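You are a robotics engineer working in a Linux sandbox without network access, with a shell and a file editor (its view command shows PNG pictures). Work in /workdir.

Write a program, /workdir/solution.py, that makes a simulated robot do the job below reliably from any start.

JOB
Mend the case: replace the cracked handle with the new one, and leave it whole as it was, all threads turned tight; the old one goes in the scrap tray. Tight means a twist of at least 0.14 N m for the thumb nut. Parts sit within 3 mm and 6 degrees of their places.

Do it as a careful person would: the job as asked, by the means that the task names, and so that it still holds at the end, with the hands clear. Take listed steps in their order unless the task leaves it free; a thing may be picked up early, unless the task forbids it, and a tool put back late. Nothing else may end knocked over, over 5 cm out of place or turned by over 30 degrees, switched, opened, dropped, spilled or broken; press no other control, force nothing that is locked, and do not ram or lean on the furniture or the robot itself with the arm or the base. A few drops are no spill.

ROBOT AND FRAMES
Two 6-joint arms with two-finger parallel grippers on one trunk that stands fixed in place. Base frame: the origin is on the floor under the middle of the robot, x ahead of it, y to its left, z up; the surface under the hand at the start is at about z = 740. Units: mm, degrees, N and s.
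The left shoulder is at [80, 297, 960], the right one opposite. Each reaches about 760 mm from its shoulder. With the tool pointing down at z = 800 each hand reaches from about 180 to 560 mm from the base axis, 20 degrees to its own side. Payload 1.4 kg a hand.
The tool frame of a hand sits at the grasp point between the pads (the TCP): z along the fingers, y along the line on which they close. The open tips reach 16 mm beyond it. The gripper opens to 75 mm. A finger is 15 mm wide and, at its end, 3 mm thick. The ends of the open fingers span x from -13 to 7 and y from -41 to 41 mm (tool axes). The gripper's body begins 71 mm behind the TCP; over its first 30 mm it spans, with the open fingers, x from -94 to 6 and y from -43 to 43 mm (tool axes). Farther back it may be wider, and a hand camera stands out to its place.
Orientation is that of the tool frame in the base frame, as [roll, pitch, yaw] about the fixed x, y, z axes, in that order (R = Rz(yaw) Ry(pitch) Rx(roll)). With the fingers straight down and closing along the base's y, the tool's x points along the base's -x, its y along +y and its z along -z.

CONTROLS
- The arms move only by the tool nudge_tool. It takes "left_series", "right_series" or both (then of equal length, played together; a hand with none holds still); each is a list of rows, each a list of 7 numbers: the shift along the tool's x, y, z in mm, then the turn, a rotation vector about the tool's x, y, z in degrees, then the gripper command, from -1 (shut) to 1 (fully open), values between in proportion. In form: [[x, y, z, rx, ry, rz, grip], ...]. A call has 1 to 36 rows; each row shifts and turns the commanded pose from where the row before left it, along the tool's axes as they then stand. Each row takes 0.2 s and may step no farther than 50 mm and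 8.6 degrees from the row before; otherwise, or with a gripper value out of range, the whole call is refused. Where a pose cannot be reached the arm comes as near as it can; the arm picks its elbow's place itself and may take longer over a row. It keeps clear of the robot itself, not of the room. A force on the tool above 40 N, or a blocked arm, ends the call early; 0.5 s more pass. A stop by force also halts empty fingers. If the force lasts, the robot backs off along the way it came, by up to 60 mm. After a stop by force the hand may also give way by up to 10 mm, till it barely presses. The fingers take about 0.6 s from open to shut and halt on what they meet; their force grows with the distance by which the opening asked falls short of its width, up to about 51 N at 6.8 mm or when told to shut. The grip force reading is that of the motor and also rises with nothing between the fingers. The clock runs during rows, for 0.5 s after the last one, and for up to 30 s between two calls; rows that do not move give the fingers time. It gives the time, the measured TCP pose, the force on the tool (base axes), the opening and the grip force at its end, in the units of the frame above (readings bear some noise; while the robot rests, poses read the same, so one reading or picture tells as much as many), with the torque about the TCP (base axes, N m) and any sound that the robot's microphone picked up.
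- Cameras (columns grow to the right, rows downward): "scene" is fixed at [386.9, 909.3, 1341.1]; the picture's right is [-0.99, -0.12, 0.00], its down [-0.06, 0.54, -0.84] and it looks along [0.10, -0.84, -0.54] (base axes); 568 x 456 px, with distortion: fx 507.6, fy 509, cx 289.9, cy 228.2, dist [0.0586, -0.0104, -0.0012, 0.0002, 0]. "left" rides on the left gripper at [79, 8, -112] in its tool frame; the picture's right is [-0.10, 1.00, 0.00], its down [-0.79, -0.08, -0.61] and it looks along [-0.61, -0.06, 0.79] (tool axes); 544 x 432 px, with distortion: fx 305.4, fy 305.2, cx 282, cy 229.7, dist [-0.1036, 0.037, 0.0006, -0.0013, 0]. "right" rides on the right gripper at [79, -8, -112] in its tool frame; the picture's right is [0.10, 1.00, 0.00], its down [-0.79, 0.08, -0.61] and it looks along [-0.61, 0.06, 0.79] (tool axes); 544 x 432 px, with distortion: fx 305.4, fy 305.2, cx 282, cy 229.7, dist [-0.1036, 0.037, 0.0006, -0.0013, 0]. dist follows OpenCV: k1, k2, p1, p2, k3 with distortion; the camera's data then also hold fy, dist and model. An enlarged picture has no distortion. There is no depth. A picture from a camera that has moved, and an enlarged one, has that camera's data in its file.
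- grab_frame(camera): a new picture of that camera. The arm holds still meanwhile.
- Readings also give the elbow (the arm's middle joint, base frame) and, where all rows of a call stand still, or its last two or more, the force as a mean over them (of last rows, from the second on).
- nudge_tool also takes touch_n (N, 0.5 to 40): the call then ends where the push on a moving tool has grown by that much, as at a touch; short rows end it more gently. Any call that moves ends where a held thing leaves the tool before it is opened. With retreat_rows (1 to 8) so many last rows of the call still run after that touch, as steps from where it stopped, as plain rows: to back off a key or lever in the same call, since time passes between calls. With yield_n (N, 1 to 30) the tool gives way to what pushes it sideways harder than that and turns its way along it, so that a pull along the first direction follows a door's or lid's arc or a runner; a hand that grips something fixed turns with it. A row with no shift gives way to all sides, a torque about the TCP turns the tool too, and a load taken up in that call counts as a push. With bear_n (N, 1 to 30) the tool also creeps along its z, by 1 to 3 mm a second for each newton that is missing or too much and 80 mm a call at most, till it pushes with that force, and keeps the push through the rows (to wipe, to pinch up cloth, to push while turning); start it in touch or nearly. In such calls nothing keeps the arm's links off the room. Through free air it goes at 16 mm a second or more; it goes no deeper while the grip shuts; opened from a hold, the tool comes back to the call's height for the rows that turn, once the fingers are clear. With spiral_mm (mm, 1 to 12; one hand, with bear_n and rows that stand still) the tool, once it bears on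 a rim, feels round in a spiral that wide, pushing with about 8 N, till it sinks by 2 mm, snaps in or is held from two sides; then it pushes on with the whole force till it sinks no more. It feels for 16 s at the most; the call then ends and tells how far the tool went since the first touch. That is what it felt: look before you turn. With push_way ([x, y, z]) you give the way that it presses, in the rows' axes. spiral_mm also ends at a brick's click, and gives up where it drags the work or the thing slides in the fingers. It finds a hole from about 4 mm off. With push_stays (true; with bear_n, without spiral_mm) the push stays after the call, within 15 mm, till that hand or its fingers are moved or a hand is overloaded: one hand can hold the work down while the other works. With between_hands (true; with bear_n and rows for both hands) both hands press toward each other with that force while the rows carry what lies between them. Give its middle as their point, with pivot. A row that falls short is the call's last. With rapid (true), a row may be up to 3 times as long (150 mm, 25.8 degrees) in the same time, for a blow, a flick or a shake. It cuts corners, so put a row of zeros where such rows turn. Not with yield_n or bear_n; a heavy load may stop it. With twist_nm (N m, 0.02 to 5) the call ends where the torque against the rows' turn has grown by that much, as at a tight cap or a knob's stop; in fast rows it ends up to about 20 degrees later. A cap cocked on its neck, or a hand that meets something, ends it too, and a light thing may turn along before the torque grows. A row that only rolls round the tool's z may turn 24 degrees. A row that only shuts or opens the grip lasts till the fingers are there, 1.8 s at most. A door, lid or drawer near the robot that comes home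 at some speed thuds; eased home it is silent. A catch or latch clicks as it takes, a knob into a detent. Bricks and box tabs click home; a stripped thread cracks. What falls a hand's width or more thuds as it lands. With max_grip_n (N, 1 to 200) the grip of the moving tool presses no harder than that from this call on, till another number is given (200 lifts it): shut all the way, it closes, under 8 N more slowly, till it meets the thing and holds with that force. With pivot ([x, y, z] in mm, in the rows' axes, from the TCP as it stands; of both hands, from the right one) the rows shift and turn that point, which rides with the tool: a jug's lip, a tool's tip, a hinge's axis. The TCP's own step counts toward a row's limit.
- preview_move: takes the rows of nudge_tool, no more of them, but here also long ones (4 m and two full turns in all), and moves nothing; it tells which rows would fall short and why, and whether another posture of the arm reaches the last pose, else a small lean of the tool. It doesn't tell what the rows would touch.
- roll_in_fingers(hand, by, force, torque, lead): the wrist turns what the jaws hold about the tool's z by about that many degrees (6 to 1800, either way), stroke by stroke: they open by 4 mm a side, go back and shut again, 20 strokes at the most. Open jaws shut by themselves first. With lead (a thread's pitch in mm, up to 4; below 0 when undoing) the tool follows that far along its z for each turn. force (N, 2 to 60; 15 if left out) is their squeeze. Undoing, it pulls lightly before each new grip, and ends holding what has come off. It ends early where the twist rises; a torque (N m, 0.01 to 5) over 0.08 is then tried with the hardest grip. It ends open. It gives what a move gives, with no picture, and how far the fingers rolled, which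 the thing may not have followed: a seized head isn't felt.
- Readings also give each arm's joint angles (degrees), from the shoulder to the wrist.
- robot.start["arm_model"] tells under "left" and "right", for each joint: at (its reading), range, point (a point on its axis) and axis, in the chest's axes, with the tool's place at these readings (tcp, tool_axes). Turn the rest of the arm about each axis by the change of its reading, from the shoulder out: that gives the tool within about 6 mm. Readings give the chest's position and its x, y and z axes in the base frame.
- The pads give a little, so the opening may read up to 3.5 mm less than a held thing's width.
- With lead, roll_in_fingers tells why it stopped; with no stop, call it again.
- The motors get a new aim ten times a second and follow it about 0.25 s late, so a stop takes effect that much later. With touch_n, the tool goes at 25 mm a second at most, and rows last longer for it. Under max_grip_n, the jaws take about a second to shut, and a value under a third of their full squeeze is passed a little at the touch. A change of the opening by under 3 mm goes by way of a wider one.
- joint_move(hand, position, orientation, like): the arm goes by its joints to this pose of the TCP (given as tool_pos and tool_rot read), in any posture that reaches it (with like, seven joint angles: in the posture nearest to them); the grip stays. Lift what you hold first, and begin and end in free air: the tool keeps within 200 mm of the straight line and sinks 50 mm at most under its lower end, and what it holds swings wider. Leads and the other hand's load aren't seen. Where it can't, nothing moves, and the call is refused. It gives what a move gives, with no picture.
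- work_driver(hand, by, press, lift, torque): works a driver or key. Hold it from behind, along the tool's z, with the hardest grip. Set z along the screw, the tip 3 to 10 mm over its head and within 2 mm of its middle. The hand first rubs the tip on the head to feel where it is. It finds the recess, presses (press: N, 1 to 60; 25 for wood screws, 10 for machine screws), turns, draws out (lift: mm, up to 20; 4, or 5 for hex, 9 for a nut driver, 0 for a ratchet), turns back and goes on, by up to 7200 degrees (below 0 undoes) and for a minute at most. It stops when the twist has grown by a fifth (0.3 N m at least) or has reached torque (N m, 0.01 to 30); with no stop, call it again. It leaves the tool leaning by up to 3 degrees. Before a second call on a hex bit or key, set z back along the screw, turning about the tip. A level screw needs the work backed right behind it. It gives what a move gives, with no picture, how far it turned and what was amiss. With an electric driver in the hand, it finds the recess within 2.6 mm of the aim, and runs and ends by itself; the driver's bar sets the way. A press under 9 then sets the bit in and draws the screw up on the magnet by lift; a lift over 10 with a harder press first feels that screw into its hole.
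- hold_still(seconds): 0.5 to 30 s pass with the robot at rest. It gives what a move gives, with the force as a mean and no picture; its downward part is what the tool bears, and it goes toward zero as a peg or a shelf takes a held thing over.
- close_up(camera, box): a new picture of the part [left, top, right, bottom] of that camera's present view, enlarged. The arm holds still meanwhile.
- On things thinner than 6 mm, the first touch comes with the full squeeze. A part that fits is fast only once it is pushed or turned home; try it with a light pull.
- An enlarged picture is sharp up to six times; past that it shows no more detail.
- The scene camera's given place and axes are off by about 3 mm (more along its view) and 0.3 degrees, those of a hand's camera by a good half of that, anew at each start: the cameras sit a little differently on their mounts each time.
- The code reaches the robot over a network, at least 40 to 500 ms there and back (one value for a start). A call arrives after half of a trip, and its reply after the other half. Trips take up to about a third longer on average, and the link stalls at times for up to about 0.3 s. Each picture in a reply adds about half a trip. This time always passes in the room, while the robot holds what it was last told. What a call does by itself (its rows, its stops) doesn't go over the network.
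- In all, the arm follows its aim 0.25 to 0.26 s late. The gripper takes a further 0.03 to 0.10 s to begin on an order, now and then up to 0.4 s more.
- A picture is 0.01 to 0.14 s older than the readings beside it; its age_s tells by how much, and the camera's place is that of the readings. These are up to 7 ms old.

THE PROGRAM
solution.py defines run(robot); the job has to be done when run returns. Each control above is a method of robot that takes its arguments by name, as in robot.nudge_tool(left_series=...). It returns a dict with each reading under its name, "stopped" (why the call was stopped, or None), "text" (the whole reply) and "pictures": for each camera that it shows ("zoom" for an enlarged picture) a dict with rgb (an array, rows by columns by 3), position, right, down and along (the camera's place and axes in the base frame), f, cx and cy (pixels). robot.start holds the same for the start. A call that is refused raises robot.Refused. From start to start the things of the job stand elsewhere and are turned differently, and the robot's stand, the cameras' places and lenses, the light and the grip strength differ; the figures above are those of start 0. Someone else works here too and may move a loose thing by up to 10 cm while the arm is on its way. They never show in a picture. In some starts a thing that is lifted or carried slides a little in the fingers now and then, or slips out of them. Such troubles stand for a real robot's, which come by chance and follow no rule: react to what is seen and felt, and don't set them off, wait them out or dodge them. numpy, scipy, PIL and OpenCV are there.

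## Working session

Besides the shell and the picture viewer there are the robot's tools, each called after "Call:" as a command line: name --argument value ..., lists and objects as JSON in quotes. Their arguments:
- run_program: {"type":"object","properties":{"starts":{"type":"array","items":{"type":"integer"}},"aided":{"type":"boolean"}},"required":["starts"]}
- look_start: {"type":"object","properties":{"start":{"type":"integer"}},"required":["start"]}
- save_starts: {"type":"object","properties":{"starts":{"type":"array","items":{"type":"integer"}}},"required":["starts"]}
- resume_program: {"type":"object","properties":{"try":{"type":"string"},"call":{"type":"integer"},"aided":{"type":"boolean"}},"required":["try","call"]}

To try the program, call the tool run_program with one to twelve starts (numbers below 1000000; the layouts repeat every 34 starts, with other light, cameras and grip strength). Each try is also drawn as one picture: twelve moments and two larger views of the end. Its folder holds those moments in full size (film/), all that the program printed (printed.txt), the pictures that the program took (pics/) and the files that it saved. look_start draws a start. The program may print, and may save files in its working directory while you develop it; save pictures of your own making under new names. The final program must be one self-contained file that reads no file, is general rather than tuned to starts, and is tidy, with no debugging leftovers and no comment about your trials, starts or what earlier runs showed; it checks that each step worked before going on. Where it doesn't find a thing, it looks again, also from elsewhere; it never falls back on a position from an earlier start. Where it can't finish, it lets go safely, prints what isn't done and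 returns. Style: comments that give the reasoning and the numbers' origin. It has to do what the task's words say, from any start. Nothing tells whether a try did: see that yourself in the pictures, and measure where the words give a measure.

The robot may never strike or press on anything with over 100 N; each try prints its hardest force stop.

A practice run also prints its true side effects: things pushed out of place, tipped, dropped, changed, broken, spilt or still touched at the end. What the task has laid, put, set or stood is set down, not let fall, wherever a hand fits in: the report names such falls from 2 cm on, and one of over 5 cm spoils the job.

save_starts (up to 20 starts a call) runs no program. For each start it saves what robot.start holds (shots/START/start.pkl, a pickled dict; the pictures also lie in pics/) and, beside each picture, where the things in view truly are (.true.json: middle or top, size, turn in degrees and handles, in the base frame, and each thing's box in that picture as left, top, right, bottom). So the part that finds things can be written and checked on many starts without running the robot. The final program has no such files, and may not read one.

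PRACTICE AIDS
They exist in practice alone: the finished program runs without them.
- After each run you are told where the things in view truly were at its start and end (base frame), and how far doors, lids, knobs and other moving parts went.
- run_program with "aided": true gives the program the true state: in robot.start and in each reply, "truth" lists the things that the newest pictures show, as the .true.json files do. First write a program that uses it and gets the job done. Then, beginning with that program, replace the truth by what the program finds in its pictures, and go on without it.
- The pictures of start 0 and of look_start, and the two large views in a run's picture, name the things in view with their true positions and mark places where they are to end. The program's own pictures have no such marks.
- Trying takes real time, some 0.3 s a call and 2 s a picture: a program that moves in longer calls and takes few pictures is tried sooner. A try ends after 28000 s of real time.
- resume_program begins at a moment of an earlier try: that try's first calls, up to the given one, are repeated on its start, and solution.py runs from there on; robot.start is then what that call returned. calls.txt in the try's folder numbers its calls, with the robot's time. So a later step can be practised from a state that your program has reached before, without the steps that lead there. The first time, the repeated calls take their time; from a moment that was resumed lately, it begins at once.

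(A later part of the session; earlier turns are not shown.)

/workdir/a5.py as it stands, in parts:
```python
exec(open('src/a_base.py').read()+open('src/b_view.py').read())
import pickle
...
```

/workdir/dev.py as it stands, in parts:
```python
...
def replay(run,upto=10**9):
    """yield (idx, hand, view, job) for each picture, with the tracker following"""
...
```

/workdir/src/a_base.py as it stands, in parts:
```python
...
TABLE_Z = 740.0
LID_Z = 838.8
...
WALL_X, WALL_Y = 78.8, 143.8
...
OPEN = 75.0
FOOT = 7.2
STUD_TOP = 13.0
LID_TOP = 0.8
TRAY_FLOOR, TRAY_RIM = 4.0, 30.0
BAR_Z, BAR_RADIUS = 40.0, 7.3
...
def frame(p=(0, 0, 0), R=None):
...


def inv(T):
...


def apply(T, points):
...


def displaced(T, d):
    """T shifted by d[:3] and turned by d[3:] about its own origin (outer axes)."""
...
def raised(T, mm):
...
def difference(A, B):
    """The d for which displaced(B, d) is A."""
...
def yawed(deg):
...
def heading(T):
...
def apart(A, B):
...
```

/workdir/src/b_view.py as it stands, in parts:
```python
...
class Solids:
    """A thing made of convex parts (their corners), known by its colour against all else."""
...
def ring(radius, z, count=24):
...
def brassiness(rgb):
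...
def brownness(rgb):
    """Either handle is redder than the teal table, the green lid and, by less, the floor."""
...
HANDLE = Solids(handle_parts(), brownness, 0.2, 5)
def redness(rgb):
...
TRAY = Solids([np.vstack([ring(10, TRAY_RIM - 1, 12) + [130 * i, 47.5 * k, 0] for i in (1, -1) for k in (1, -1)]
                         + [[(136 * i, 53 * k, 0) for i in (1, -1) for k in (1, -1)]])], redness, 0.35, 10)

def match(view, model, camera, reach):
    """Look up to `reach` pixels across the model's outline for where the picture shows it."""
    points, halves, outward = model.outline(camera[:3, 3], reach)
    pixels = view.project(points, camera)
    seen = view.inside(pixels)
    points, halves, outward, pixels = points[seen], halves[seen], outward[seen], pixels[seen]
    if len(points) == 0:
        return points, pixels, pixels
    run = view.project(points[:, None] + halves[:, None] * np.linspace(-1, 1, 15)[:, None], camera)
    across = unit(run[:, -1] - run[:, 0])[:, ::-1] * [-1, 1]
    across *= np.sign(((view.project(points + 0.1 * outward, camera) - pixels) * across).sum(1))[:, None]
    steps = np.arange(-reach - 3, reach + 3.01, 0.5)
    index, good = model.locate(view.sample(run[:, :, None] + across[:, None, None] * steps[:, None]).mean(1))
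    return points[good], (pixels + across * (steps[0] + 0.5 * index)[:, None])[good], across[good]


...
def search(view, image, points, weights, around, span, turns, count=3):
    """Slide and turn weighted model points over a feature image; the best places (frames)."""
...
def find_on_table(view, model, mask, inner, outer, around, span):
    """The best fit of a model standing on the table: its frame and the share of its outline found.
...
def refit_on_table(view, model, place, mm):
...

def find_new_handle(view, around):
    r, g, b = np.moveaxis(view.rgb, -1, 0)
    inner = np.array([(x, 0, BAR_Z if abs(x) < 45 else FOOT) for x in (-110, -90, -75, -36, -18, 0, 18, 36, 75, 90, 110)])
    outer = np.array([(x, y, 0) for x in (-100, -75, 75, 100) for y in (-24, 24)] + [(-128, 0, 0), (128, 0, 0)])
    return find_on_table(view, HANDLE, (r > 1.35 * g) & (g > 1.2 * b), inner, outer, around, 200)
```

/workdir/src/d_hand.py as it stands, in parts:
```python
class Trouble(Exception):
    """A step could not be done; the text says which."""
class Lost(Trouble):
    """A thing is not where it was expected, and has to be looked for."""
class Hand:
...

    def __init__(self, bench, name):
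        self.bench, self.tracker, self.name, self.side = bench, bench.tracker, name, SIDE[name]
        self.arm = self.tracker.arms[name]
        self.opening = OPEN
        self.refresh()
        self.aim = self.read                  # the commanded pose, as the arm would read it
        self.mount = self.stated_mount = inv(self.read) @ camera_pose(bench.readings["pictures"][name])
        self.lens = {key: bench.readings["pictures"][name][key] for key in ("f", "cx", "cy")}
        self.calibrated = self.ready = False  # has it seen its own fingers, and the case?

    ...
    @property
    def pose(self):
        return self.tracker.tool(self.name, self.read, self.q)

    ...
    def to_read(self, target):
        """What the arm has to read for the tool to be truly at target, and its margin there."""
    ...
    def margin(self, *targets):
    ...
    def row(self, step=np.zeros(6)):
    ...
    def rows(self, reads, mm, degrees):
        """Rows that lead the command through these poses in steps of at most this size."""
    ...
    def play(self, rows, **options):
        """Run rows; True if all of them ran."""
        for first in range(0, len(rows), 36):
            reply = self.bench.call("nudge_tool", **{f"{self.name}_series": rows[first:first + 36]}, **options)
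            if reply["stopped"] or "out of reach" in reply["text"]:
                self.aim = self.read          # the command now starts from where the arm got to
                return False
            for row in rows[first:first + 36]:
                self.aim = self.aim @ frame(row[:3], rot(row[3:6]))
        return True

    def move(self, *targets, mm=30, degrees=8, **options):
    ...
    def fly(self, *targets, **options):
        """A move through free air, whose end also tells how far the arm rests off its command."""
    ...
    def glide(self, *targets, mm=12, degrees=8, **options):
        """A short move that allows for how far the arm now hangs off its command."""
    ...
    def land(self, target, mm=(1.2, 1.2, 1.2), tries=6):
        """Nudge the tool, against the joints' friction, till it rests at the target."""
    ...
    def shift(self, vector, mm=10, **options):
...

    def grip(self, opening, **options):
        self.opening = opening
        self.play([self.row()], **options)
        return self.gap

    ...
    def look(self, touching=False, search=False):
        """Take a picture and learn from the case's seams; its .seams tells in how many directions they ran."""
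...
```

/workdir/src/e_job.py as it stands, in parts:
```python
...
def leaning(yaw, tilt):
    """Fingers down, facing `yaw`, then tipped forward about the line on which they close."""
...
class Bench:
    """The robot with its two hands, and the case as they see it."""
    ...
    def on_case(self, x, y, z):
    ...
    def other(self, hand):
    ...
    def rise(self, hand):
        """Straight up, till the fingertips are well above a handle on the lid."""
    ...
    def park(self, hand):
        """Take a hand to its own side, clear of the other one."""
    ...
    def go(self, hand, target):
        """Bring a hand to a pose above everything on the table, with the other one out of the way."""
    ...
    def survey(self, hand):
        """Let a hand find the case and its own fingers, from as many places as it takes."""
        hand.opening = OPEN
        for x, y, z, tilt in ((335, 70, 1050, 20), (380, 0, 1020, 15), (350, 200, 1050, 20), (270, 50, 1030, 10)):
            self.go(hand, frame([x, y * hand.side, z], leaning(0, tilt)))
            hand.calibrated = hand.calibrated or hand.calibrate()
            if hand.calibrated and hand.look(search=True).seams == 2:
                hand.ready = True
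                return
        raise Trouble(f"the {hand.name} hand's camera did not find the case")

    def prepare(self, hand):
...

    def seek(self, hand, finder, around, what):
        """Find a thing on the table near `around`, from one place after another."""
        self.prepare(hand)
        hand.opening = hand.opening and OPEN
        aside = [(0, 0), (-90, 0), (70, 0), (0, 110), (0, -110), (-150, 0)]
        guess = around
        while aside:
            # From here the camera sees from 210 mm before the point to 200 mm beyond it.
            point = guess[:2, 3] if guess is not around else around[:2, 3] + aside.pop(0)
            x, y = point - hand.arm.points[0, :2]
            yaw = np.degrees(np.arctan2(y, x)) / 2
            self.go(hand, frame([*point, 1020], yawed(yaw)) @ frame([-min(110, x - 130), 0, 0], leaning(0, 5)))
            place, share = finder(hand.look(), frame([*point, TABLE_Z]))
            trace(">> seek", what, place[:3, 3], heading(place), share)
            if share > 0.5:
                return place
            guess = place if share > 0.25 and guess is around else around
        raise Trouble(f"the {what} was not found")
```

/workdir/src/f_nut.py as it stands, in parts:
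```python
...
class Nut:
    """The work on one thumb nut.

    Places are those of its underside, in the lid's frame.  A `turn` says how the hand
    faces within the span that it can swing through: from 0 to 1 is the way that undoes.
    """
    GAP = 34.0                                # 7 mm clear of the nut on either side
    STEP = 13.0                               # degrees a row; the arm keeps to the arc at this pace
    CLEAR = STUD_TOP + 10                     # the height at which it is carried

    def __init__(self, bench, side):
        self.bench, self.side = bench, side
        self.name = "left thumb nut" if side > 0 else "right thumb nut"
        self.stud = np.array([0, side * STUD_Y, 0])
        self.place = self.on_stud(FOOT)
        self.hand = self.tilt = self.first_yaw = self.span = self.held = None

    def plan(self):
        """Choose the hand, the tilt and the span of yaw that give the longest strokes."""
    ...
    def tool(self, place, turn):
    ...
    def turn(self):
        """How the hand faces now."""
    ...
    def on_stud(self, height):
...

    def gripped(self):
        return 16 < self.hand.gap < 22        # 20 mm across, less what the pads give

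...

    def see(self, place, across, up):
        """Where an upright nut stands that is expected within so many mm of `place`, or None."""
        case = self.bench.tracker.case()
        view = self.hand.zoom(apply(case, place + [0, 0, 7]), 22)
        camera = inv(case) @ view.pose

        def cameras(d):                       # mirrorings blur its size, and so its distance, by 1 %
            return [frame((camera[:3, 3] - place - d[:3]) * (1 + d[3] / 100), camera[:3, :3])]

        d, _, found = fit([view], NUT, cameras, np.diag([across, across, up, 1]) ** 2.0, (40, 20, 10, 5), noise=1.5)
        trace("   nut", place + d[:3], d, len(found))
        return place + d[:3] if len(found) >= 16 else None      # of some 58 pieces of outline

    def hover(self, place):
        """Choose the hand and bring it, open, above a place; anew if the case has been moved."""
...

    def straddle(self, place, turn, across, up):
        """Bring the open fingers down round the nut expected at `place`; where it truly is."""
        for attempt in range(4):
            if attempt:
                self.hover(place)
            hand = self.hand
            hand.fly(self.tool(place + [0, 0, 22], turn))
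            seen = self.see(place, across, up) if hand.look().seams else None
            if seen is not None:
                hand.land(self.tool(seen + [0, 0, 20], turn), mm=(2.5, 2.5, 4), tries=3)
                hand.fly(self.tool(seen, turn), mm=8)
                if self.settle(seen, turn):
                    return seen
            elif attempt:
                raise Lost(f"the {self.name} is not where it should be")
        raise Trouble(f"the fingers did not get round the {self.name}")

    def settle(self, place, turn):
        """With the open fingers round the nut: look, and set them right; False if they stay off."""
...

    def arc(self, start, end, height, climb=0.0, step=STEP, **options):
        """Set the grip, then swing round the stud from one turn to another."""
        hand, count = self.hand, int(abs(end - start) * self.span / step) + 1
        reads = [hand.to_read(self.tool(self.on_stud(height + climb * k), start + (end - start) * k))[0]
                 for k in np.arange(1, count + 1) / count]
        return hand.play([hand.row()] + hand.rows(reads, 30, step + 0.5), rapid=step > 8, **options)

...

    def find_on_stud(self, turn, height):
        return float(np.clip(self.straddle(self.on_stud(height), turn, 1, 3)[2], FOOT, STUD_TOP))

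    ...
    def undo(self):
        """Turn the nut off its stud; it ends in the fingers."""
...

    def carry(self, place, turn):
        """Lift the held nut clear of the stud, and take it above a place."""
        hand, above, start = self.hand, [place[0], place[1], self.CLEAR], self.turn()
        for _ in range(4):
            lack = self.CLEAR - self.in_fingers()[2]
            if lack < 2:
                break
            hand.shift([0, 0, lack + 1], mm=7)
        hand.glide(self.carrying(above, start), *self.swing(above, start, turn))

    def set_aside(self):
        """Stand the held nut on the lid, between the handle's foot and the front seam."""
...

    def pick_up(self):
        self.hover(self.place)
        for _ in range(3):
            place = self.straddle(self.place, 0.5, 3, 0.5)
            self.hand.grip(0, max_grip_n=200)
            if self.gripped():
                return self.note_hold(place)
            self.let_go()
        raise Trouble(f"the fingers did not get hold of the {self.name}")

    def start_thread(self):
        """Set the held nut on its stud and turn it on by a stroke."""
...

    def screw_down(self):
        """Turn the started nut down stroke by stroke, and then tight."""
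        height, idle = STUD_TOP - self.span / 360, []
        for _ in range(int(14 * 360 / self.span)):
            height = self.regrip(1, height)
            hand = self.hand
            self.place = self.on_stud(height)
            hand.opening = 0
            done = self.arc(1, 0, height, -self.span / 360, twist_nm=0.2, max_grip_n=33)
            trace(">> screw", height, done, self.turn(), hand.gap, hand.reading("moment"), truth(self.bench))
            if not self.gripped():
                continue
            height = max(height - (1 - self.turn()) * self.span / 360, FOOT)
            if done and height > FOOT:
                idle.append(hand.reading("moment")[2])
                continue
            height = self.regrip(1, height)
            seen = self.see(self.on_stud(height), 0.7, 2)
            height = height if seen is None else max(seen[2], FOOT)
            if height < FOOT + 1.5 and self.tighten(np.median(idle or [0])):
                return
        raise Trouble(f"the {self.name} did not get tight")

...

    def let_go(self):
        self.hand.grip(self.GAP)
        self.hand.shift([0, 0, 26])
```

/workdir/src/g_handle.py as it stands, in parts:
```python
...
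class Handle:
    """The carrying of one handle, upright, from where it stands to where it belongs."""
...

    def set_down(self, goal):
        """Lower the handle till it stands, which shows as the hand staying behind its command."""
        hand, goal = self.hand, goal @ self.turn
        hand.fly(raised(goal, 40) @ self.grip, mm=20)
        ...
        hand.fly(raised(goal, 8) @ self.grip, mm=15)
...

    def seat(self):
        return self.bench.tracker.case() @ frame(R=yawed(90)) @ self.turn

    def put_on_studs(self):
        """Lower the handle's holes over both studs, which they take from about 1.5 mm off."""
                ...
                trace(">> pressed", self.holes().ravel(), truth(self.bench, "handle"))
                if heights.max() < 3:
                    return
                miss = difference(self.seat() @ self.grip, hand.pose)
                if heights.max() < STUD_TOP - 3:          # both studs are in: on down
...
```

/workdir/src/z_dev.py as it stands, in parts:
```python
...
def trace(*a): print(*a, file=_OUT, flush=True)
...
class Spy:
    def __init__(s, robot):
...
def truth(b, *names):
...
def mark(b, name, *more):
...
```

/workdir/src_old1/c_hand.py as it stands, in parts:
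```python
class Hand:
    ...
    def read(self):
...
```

```bash
cd /workdir && cp -r src src_old2 && python - <<'E'
def sub(f,a,b,n=1):
    s=open(f).read(); assert s.count(a)>=1,(f,a); open(f,'w').write(s.replace(a,b) if n==0 else s.replace(a,b,n))
def cut(f,a,b,new):
    s=open(f).read(); i=s.index(a); j=len(s) if b is None else s.index(b,i); open(f,'w').write(s[:i]+new+s[j:])

# ---- hand
f='src/d_hand.py'
sub(f,'''        self.calibrated = self.ready = False''','''        self.stopped = ""                     # why the last move ended early
        self.calibrated = self.ready = False''')
sub(f,'''            if reply["stopped"] or''','''            self.stopped = reply["stopped"] or ""
            if self.stopped or''')
sub(f,'''    def grip(self, opening''','''    def lower(self, most):
        """Go down by steps till the hand stays behind its command: what it holds then stands."""
        for _ in range(int(most / 7) + 1):
            self.shift([0, 0, -7], mm=4)
            if self.read[2, 3] - self.aim[2, 3] > 9:      # friction alone holds it back by less
                break

    def grip(self, opening''')

# ---- nut
f='src/f_nut.py'
sub(f,'CLEAR = STUD_TOP + 10                     # the height at which it is carried','CLEAR = STUD_TOP + 14                     # carried so high, it clears the stud though the arm sags')
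sub(f,'''    def gripped(self):''','''    def is_on_stud(self):
        return np.linalg.norm(self.place[:2] - self.stud[:2]) < 4

    def gripped(self):''')
sub(f,'def see(self, place, across, up):','def see(self, place, across, up, least=16):')
sub(f,'len(found) >= 16','len(found) >= least')
sub(f,'''    def straddle(self''','''    def find(self, other):
        """Look over the lid for the nut, from one place after another, passing over the other nut."""
        for y in (self.place[1], self.stud[1] / 3, self.stud[1] * 1.2, -self.stud[1] / 2):
            self.hover([self.place[0], y])
            for spot in brass_spots(self.hand.look(), self.bench.on_case(0, y, LID_TOP)):
                place = apply(inv(self.bench.tracker.case()), spot[:3, 3])
                # More of its outline is asked for here, to tell it from the case's brass corners.
                seen = self.see(place, 6, 6, least=28)
                if seen is not None and np.linalg.norm(seen[:2] - other.place[:2]) > 12:
                    self.place = seen
                    if not self.is_on_stud():
                        self.place[2] = FOOT if seen[2] > FOOT / 2 else LID_TOP
                    return
        raise Trouble(f"the {self.name} was not found again")

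    def straddle(self''')
cut(f,'    def arc(self','    def find_on_stud','''    def arc(self, start, end, height, climb=0.0, step=STEP, then=(), **options):
        """Set the grip, then swing round the stud from one turn to another."""
        hand, count = self.hand, int(abs(end - start) * self.span / step) + 1
        poses = [self.tool(self.on_stud(height + climb * k), start + (end - start) * k)
                 for k in np.arange(1, count + 1) / count]
        reads = [hand.to_read(T)[0] for T in (*poses, *then)]
        return hand.play([hand.row()] + hand.rows(reads, 30, step + 0.5), rapid=step > 8, **options)

    def regrip(self, turn, height):
        """Let go, swing back for the next stroke and set the fingers round the nut again; its height."""
        place, self.hand.opening = self.on_stud(height), self.GAP
        over_foot = max(height + 1.5, FOOT + 6.5)         # the tips must not catch on the handle's foot
        down = [self.tool(place + [0, 0, 1], turn)]
        if self.arc(self.turn(), turn, over_foot, then=down) and self.settle(place, turn):
            return height
        self.hand.shift([0, 0, 20])
        return self.find_on_stud(turn, height)

''')
cut(f,'    def screw_down(self)',None,'''    def screw_down(self, height):
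        """Turn the started nut down stroke by stroke, and then tight; False if it stays up on the stud."""
        for _ in range(int(14 * 360 / self.span)):
            height = self.regrip(1, height)
            self.place, self.hand.opening = self.on_stud(height), 0
            # These quick strokes stop late, so the grip is one that slips at about 0.3 N m.
            done = self.arc(1, 0, height, -self.span / 360, twist_nm=0.2, max_grip_n=33)
            trace(">> screw", height, done, self.turn(), self.hand.gap, truth(self.bench))
            if not self.gripped():
                continue
            height = max(height - (1 - self.turn()) * self.span / 360, FOOT)
            if done and height > FOOT:
                continue
            height = self.regrip(0.8, height)
            seen = self.see(self.on_stud(height), 0.7, 2)
            counted, height = height, height if seen is None else max(seen[2], FOOT)
            self.place = self.on_stud(height)
            if height > STUD_TOP - 1.5 and (counted == FOOT or not done):
                return False                  # it spins on the stud's end, or sits there cocked
            if height < FOOT + 1.5 and self.tighten(0.8) is not None:
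                return True
        raise Trouble(f"the {self.name} did not get tight")

    def tighten(self, turn):
        """Turn slowly till the twist is 0.3 N m, twice what counts as tight; by how many degrees, or None."""
        hand, start = self.hand, self.turn()
        hand.grip(0, max_grip_n=200)
        self.arc(turn, turn - 45 / self.span, FOOT, step=1.5, twist_nm=0.3)
        # The proof: a twist of 0.2 N m no longer moves it.
        rest = self.turn()
        self.arc(rest, rest - 15 / self.span, FOOT, step=1.5, twist_nm=0.2)
        tight = self.gripped() and "torque" in hand.stopped and (rest - self.turn()) * self.span < 5
        trace(">> tighten", tight, (start - rest) * self.span, (rest - self.turn()) * self.span, hand.gap, truth(self.bench))
        return (start - rest) * self.span if tight else None

    def let_go(self):
        self.hand.grip(self.GAP)
        self.hand.shift([0, 0, 26])

    def take_off(self):
        if self.is_on_stud():
            self.undo()
        elif self.place[2] > LID_TOP + 3:     # it stands on the handle's foot
            self.pick_up()
        else:
            return
        self.set_aside()

    def put_on(self):
        """Screw the nut onto its stud and tight; False if it had to come off again."""
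        if self.is_on_stud():
            self.hover(self.stud)
            height = self.find_on_stud(1, self.place[2])
        else:
            self.pick_up()
            self.start_thread()
            height = STUD_TOP - self.span / 360
        tight = self.screw_down(height)
        self.let_go()
        if not tight:
            self.take_off()
        return tight

    def stayed_tight(self):
        """Try the nut again, and tighten it if it gives."""
        self.hover(self.stud)
        height = self.find_on_stud(0.8, FOOT)
        given = self.tighten(0.8)
        if given is None and not self.screw_down(height):
            raise Trouble(f"the {self.name} has come loose")
        self.let_go()
        return given is not None and given < 12
''')

# ---- view
f='src/b_view.py'
open(f,'a').write('''

def find_old_handle(view, around):
    r, g, b = np.moveaxis(view.rgb, -1, 0)
    return find_handle(view, (r > g) & (r < 1.6 * g) & (g < 1.3 * b) & (g < np.median(g)), around)


def brass_spots(view, around):
    """Places on the level of `around` where a nut may stand, the likeliest first."""
    image = cv2.GaussianBlur(((brassiness(view.rgb) > 0.5) & (brownness(view.rgb) < 0.45)).astype(np.float32), (0, 0), 2)
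    points, weights = np.vstack([ring(6, 12, 8), ring(20, 7, 16)]), np.r_[np.full(8, 2.0), np.full(16, -1.0)]
    return search(view, image, points, weights, around, 140, [0], 4)
''')
cut(f,'def find_new_handle','def find_old_handle','''def find_handle(view, mask, around):
    inner = np.array([(x, 0, BAR_Z if abs(x) < 45 else FOOT) for x in (-110, -90, -75, -36, -18, 0, 18, 36, 75, 90, 110)])
    outer = np.array([(x, y, 0) for x in (-100, -75, 75, 100) for y in (-24, 24)] + [(-128, 0, 0), (128, 0, 0)])
    return find_on_table(view, HANDLE, mask, inner, outer, around, 200)


def find_new_handle(view, around):
    r, g, b = np.moveaxis(view.rgb, -1, 0)
    return find_handle(view, (r > 1.35 * g) & (g > 1.2 * b), around)


''')
sub(f,'''

def match(view''','''
HANDLE_IN_TRAY = Solids(HANDLE.parts, lambda rgb: -redness(rgb), 0.3, 5)


def match(view''')

# ---- bench
f='src/e_job.py'
cut(f,'    def seek(self',None,'''    def seek(self, hand, finder, around, looks=6):
        """Find a thing that stands on the level of `around`, from one place after another; or None."""
        self.prepare(hand)
        hand.opening = hand.opening and OPEN
        aside = [(0, 0), (-90, 0), (70, 0), (0, 110), (0, -110), (-150, 0)][:looks]
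        guess, level = around, around[2, 3]
        while aside or guess is not around:
            # From here the camera sees the table from 210 mm before the point to 200 mm beyond it.
            point = guess[:2, 3] if guess is not around else around[:2, 3] + aside.pop(0)
            x, y = point - hand.arm.points[0, :2]
            yaw = np.degrees(np.arctan2(y, x)) / 2
            self.go(hand, frame([*point, 1020], yawed(yaw)) @ frame([-min(110, x - 130), 0, 0], leaning(0, 5)))
            place, share = finder(hand.look(), frame([*point, level]))
            trace(">> seek", finder.__name__, place[:3, 3], heading(place), share)
            if share > 0.5:
                return place
            guess = place if share > 0.25 and guess is around else around
        return None

    def withdraw(self):
        """Set down whatever is held, let go and take both hands away."""
        for hand in (self.left, self.right):
            if hand.opening == 0:
                if hand.gap > 5:
                    hand.lower(hand.pose[2, 3] - TABLE_Z)
                hand.grip(40)
            self.rise(hand)
        self.park(self.left)
        self.park(self.right)
''')
sub(f,'''        hand.opening = OPEN
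        for x, y''','''        hand.opening = hand.opening and OPEN
        for x, y''')

# ---- handle
f='src/g_handle.py'
sub(f,'''    def __init__(self, bench, name):
        self.bench, self.name = bench, name
        self.hand = self.grip = self.turn = None
''','''    def __init__(self, bench, name, finder):
        self.bench, self.name, self.finder = bench, name, finder
        self.place = None                     # where it was last known to be; None is on the studs
        self.hand = self.grip = None
        self.turn = frame()

    def find(self):
        """Look for the handle on the table near its last place, and on the lid if it may lie there."""
        bench, last = self.bench, self.stands()
        x, y, _ = apply(inv(bench.tracker.case()), last[:3, 3])
        hand = bench.left if y > -60 else bench.right
        over_lid = abs(x) < WALL_X + 40 and abs(y) < WALL_Y + 40
        for level, looks in [(LID_Z + LID_TOP, 2), (TABLE_Z, 6)][not over_lid:]:
            self.place = bench.seek(hand, self.finder, frame([*last[:2, 3], level]), looks)
            if self.place is not None:
                return
        raise Trouble(f"the {self.name} was not found")

    def stands(self):
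        return self.seat() if self.place is None else self.place
''')
cut(f,'    def pick_up(self','    def pose(self)','''    def check_grip(self):
        self.place = self.pose()
        if not self.gripped():
            self.hand.grip(self.GAP)
            raise Lost(f"the {self.name} slipped out of the fingers")

    def look_again(self):
        view = self.hand.look()
        if self.place is not None:
            place, share = refit_on_table(view, HANDLE, self.place, 6)
            trace(">> refit", place[:3, 3], heading(place), share)
            if share < 0.3:
                raise Lost(f"the {self.name} is no longer where it was seen")
            self.place = place
        return self.stands()

    def pick_up(self, goal):
        """Take the handle by its bar, with a grip that will also do at the goal."""
        bench = self.bench
        for _ in range(4):
            planned = self.stands()
            self.plan(planned, goal)
            hand = self.hand
            bench.prepare(hand)
            hand.opening = self.GAP
            bench.go(hand, raised(planned @ self.grip, max(60, LID_Z + 45 - planned[2, 3])))
            for height in (45, 0):
                start = self.look_again()
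                if apart(start, planned) > 25:
                    break
                hand.fly(raised(start @ self.grip, height), mm=20)
            else:
                hand.land(start @ self.grip, mm=(2, 2, 2), tries=4)
                hand.grip(0, max_grip_n=200)
                trace(">> took", hand.gap, truth(bench, "handle"))
                if self.gripped():
                    self.place, self.grip = start, inv(start) @ hand.pose
                    return
                hand.grip(self.GAP)
        raise Lost(f"the fingers did not get hold of the {self.name}")

''')
sub(f,'''        hand = self.hand
        views = [''','''        self.check_grip()
        hand = self.hand
        views = [''')
cut(f,'    def carry(self','    def let_go','''    def carry(self, goal):
        hand, route = self.hand, self.route(self.place, goal @ self.turn)
        hand.move(route[1] @ self.grip, mm=12)
        for _ in range(3):
            lack = self.CARRY_Z - self.pose()[2, 3]
            if lack > 3:
                hand.shift([0, 0, lack])
        trace(">> lifted", hand.gap, truth(self.bench, "handle"))
        self.check_grip()
        hand.glide(*[T @ self.grip for T in route[2:-1]], mm=25, degrees=6)
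        hand.aim = displaced(hand.aim, 0.5 * difference(hand.read, hand.aim))
        trace(">> carried", hand.gap, truth(self.bench, "handle"))
        self.check_grip()

''')
cut(f,'    def set_down(self','    def seat(self)','''    def locate_tray(self):
        bench = self.bench
        tray = bench.seek(bench.right, find_tray, bench.on_case(-50, -245, TABLE_Z - LID_Z))
        if tray is None:
            raise Trouble("the scrap tray was not found")
        return tray

    def scrap(self):
        """Carry the handle to the tray and stand it there."""
        bench, tray = self.bench, self.locate_tray()
        self.pick_up(raised(tray, TRAY_FLOOR))
        self.carry(raised(tray, TRAY_FLOOR))
        hand = self.hand
        seen, share = refit_on_table(hand.look(), TRAY, tray, 8)
        trace(">> tray again", seen[:3, 3] - tray[:3, 3], share)
        if share > 0.2:
            tray = seen
        else:
            tray = self.locate_tray()
            self.turn = max((frame(), frame(R=yawed(180))), key=lambda turn: hand.margin(tray @ turn @ self.grip))
            bench.go(hand, raised(tray @ self.turn @ self.grip, 160))
        goal = raised(tray, TRAY_FLOOR) @ self.turn
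        hand.fly(raised(goal, 40) @ self.grip, mm=20)
        hand.land(raised(goal, 40) @ self.grip, mm=(4, 4, 10))
        self.check_grip()
        hand.fly(raised(goal, 6) @ self.grip, mm=15)
        hand.lower(35)
        trace(">> down", self.pose()[:3, 3], truth(self.bench, "handle"))
        self.check_grip()
        self.let_go()
        hand.fly(raised(hand.pose, 60))
        place, share = refit_on_table(hand.look(), HANDLE_IN_TRAY, goal, 8)
        trace(">> in tray", (inv(goal) @ place)[:3, 3], share, truth(self.bench, "handle"))
        return True

    def fit(self):
        """Carry the handle onto the studs, and see that it lies there."""
        self.pick_up(self.seat())
        self.carry(self.bench.tracker.case() @ frame(R=yawed(90)))
        watcher = self.put_on_studs()
        self.let_go()
        place, share = refit_on_table(watcher.look(), HANDLE, self.seat(), 3)
        trace(">> seated", difference(place, self.seat()), share, truth(self.bench, "handle"))
        return True

''')
sub(f,'''                if heights.max() < 3:
                    return
''','''                if heights.max() < 3:
                    return watcher
''')
sub(f,'''        self.pick_up(self.seat())
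        self.carry(self.bench.tracker.case() @ frame(R=yawed(90)))
''','''        self.turn = frame()
        self.pick_up(self.seat())
        self.carry(self.seat() @ inv(self.turn))
''')
E
cat > src/h_run.py <<'E'


# ---------------------------------------------------------------- the job

def persist(step, look_for_it):
    """Do a step; where its thing goes astray, find that again and start the step anew."""
    for _ in range(5):
        try:
            if step() is not False:
                return
        except Lost as lost:
            print(f"{lost}; looking for it.")
            trace("== LOST", lost)
            look_for_it()
    raise Trouble("five attempts failed")


def check_nuts(nuts):
    """Drawing one foot down may ease the other, so the nuts are tried in turn till one has not given."""
    for nut in nuts * 3:
        if nut.stayed_tight():
            return
    raise Trouble("the thumb nuts keep coming loose")


def run(robot):
    bench = Bench(robot)
    left, right = Nut(bench, 1), Nut(bench, -1)
    old, new = Handle(bench, "cracked handle", find_old_handle), Handle(bench, "new handle", find_new_handle)

    def fit_new_handle():
        new.place = bench.on_case(-30, 240, TABLE_Z - LID_Z)      # the search begins beside the case
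        new.find()
        persist(new.fit, new.find)

    steps = [
        ("find the case", lambda: bench.survey(bench.left)),
        ("take off the left thumb nut", lambda: persist(left.take_off, lambda: left.find(right))),
        ("take off the right thumb nut", lambda: persist(right.take_off, lambda: right.find(left))),
        ("put the cracked handle in the scrap tray", lambda: persist(old.scrap, old.find)),
        ("set the new handle on the studs", fit_new_handle),
        ("screw on the left thumb nut", lambda: persist(left.put_on, lambda: left.find(right))),
        ("screw on the right thumb nut", lambda: persist(right.put_on, lambda: right.find(left))),
        ("check that both thumb nuts are tight", lambda: check_nuts([left, right])),
    ]
    try:
        while steps:
            steps[0][1]()
            mark(bench, str(len(steps)), left, right, old, new)
            steps.pop(0)
        print("The case is mended.")
    except (Trouble, robot.Refused) as trouble:
        print(f"Stopped: {trouble}. Not done: {'; '.join(name for name, _ in steps)}.")
    try:
        bench.withdraw()
    except robot.Refused as refusal:
        print(f"The hands could not be taken away: {refusal}")
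E
cat > mk.sh <<'E'
cd /workdir; cat src/a_base.py src/b_view.py src/c_hand.py src/d_hand.py src/e_job.py src/f_nut.py src/g_handle.py src/h_run.py $1 src/z_dev.py > solution.py; python -c "compile(open('solution.py').read(),'s','exec')"
E
sh mk.sh; cat > t16.py <<'E'
from dev import *
# offline check of the nut finder and of the lowering rule on logged pictures
for i,h,v,j in replay('runs/015_start36',245):
    if v.seams and i in (7,8,9,88,89,90,91,222,223,224,225,226):
        case=j.tracker.case()
        print(i,[np.round(apply(inv(case),s[:3,3])[:2]).tolist() for s in brass_spots(v,j.on_case(0,100,LID_TOP))])
E
python t16.py; grep -B7 '>> down' runs/015_start{36,48,34}/trace.txt | cut -c1-150
```

```text
8 [[0.0, 96.0], [-57.0, 139.0], [71.0, 137.0], [8.0, 112.0]]
89 [[-44.0, 96.0], [-76.0, 123.0], [-96.0, 55.0], [60.0, 125.0]]
91 [[-44.0, 91.0], [60.0, 113.0], [134.0, -38.0], [-68.0, 115.0]]
222 [[-44.0, 99.0], [-77.0, 139.0], [55.0, 137.0], [121.0, 30.0]]
224 [[-44.0, 99.0], [-77.0, 139.0], [51.0, 137.0], [101.0, 42.0]]
runs/015_start36/trace.txt-#173 nudge_ r  t 364.7 [362.5, -240.6, 907.9] [176.0, 5.8, 175.8] F [4.3, 0.1, 0.6] M 0.01 gap 14.9 52.7  
runs/015_start36/trace.txt->> carried 14.9 [('ha', [432.0, 291.0, 765.0], 4.0, 0), ('cr', [366.0, -242.0, 890.0], -179.0, 1)]
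runs/015_start36/trace.txt-#174 nudge_ r  t 366.6 [361.9, -239.4, 829.9] [176.0, 6.2, 175.0] F [0.1, 0.2, 1.2] M 0.01 gap 14.9 53.3  
runs/015_start36/trace.txt-#175 nudge_ r  t 368.1 [362.2, -240.1, 796.8] [176.4, 6.2, 175.0] F [-0.7, -0.1, 1.1] M -0.01 gap 14.9 53.6  
runs/015_start36/trace.txt-#176 nudge_ r  t 369.5 [361.9, -239.9, 790.6] [176.4, 6.2, 175.0] F [0.4, -0.6, 0.3] M -0.03 gap 14.9 53.3  
runs/015_start36/trace.txt-#177 nudge_ r  t 370.8 [361.2, -240.1, 785.5] [176.5, 6.1, 175.0] F [0.7, -0.6, 2.4] M 0.01 gap 14.9 53.0  
runs/015_start36/trace.txt-#178 nudge_ r  t 372.2 [361.4, -239.4, 784.7] [176.5, 6.1, 175.1] F [0.8, 0.4, 7.9] M 0.0 gap 14.9 52.5  
runs/015_start36/trace.txt:>> down [ 359.47 -251.53  740.94] [('ha', [432.0, 291.0, 765.0], 4.0, 0), ('cr', [365.0, -243.0, 769.0], 180.0, 1)]
--
runs/015_start48/trace.txt-#201 nudge_ r  t 328.6 [465.9, -136.0, 934.1] [-170.1, 46.4, -170.4] F [3.3, 1.6, 0.1] M 0.05 gap 14.4 52.2  
runs/015_start48/trace.txt->> carried 14.4 [('ha', [517.0, 345.0, 765.0], 139.0, 0), ('cr', [470.0, -144.0, 885.0], -179.0, 16)]
runs/015_start48/trace.txt-#202 nudge_ r  t 330.0 [465.0, -135.9, 862.8] [-170.3, 46.9, -170.7] F [0.7, 1.6, 2.1] M -0.02 gap 14.4 51.8  
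runs/015_start48/trace.txt-#203 nudge_ r  t 331.2 [466.1, -135.3, 829.7] [-170.4, 46.7, -170.9] F [0.4, -0.4, 0.8] M 0.06 gap 14.4 51.9  
runs/015_start48/trace.txt-#204 nudge_ r  t 332.3 [467.1, -135.8, 822.2] [-170.4, 46.7, -171.0] F [-1.0, -0.2, 1.4] M -0.02 gap 14.4 52.1  
runs/015_start48/trace.txt-#205 nudge_ r  t 333.3 [467.7, -134.8, 818.6] [-170.5, 46.9, -171.0] F [-0.1, 0.2, 2.4] M 0.02 gap 14.4 51.6  
runs/015_start48/trace.txt-#206 nudge_ r  t 334.3 [472.1, -132.7, 818.5] [-171.1, 48.3, -171.5] F [-1.5, 0.3, 4.9] M 0.05 gap 14.4 51.9  
runs/015_start48/trace.txt:>> down [ 461.31 -145.43  742.09] [('ha', [517.0, 345.0, 765.0], 139.0, 0), ('cr', [478.0, -142.0, 772.0], -180.0, 17)]
--
runs/015_start34/trace.txt-#192 nudge_ l  t 328.2 [455.5, -95.6, 909.4] [-174.6, 29.6, 179.5] F [-8.8, 9.2, -2.7] M -0.09 gap 14.6 51.3  
runs/015_start34/trace.txt->> carried 14.6 [('ha', [548.0, 412.0, 765.0], 152.0, 0), ('cr', [462.0, -93.0, 893.0], 0.0, 1)]
runs/015_start34/trace.txt-#193 nudge_ l  t 329.8 [458.4, -97.3, 829.7] [-174.6, 29.6, 179.6] F [-3.9, 4.0, -0.1] M 0.01 gap 14.6 51.2  
runs/015_start34/trace.txt-#194 nudge_ l  t 331.0 [458.6, -99.3, 798.0] [-174.5, 30.1, 179.8] F [1.1, -2.2, 1.6] M -0.01 gap 14.6 51.2  
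runs/015_start34/trace.txt-#195 nudge_ l  t 332.1 [458.6, -99.0, 790.3] [-174.5, 30.0, 179.8] F [0.4, -0.5, 1.5] M -0.02 gap 14.6 51.3  
runs/015_start34/trace.txt-#196 nudge_ l  t 333.1 [458.8, -100.3, 784.8] [-174.4, 30.2, 179.8] F [-5.0, 7.8, 0.8] M -0.07 gap 14.6 52.1  
runs/015_start34/trace.txt-#197 nudge_ l  t 334.1 [459.5, -99.7, 784.7] [-174.3, 30.3, 179.9] F [1.1, -2.1, 3.2] M -0.03 gap 14.6 50.7  
runs/015_start34/trace.txt:>> down [465.35 -99.45 743.05] [('ha', [548.0, 412.0, 765.0], 152.0, 0), ('cr', [467.0, -96.0, 769.0], 0.0, 0)]
```

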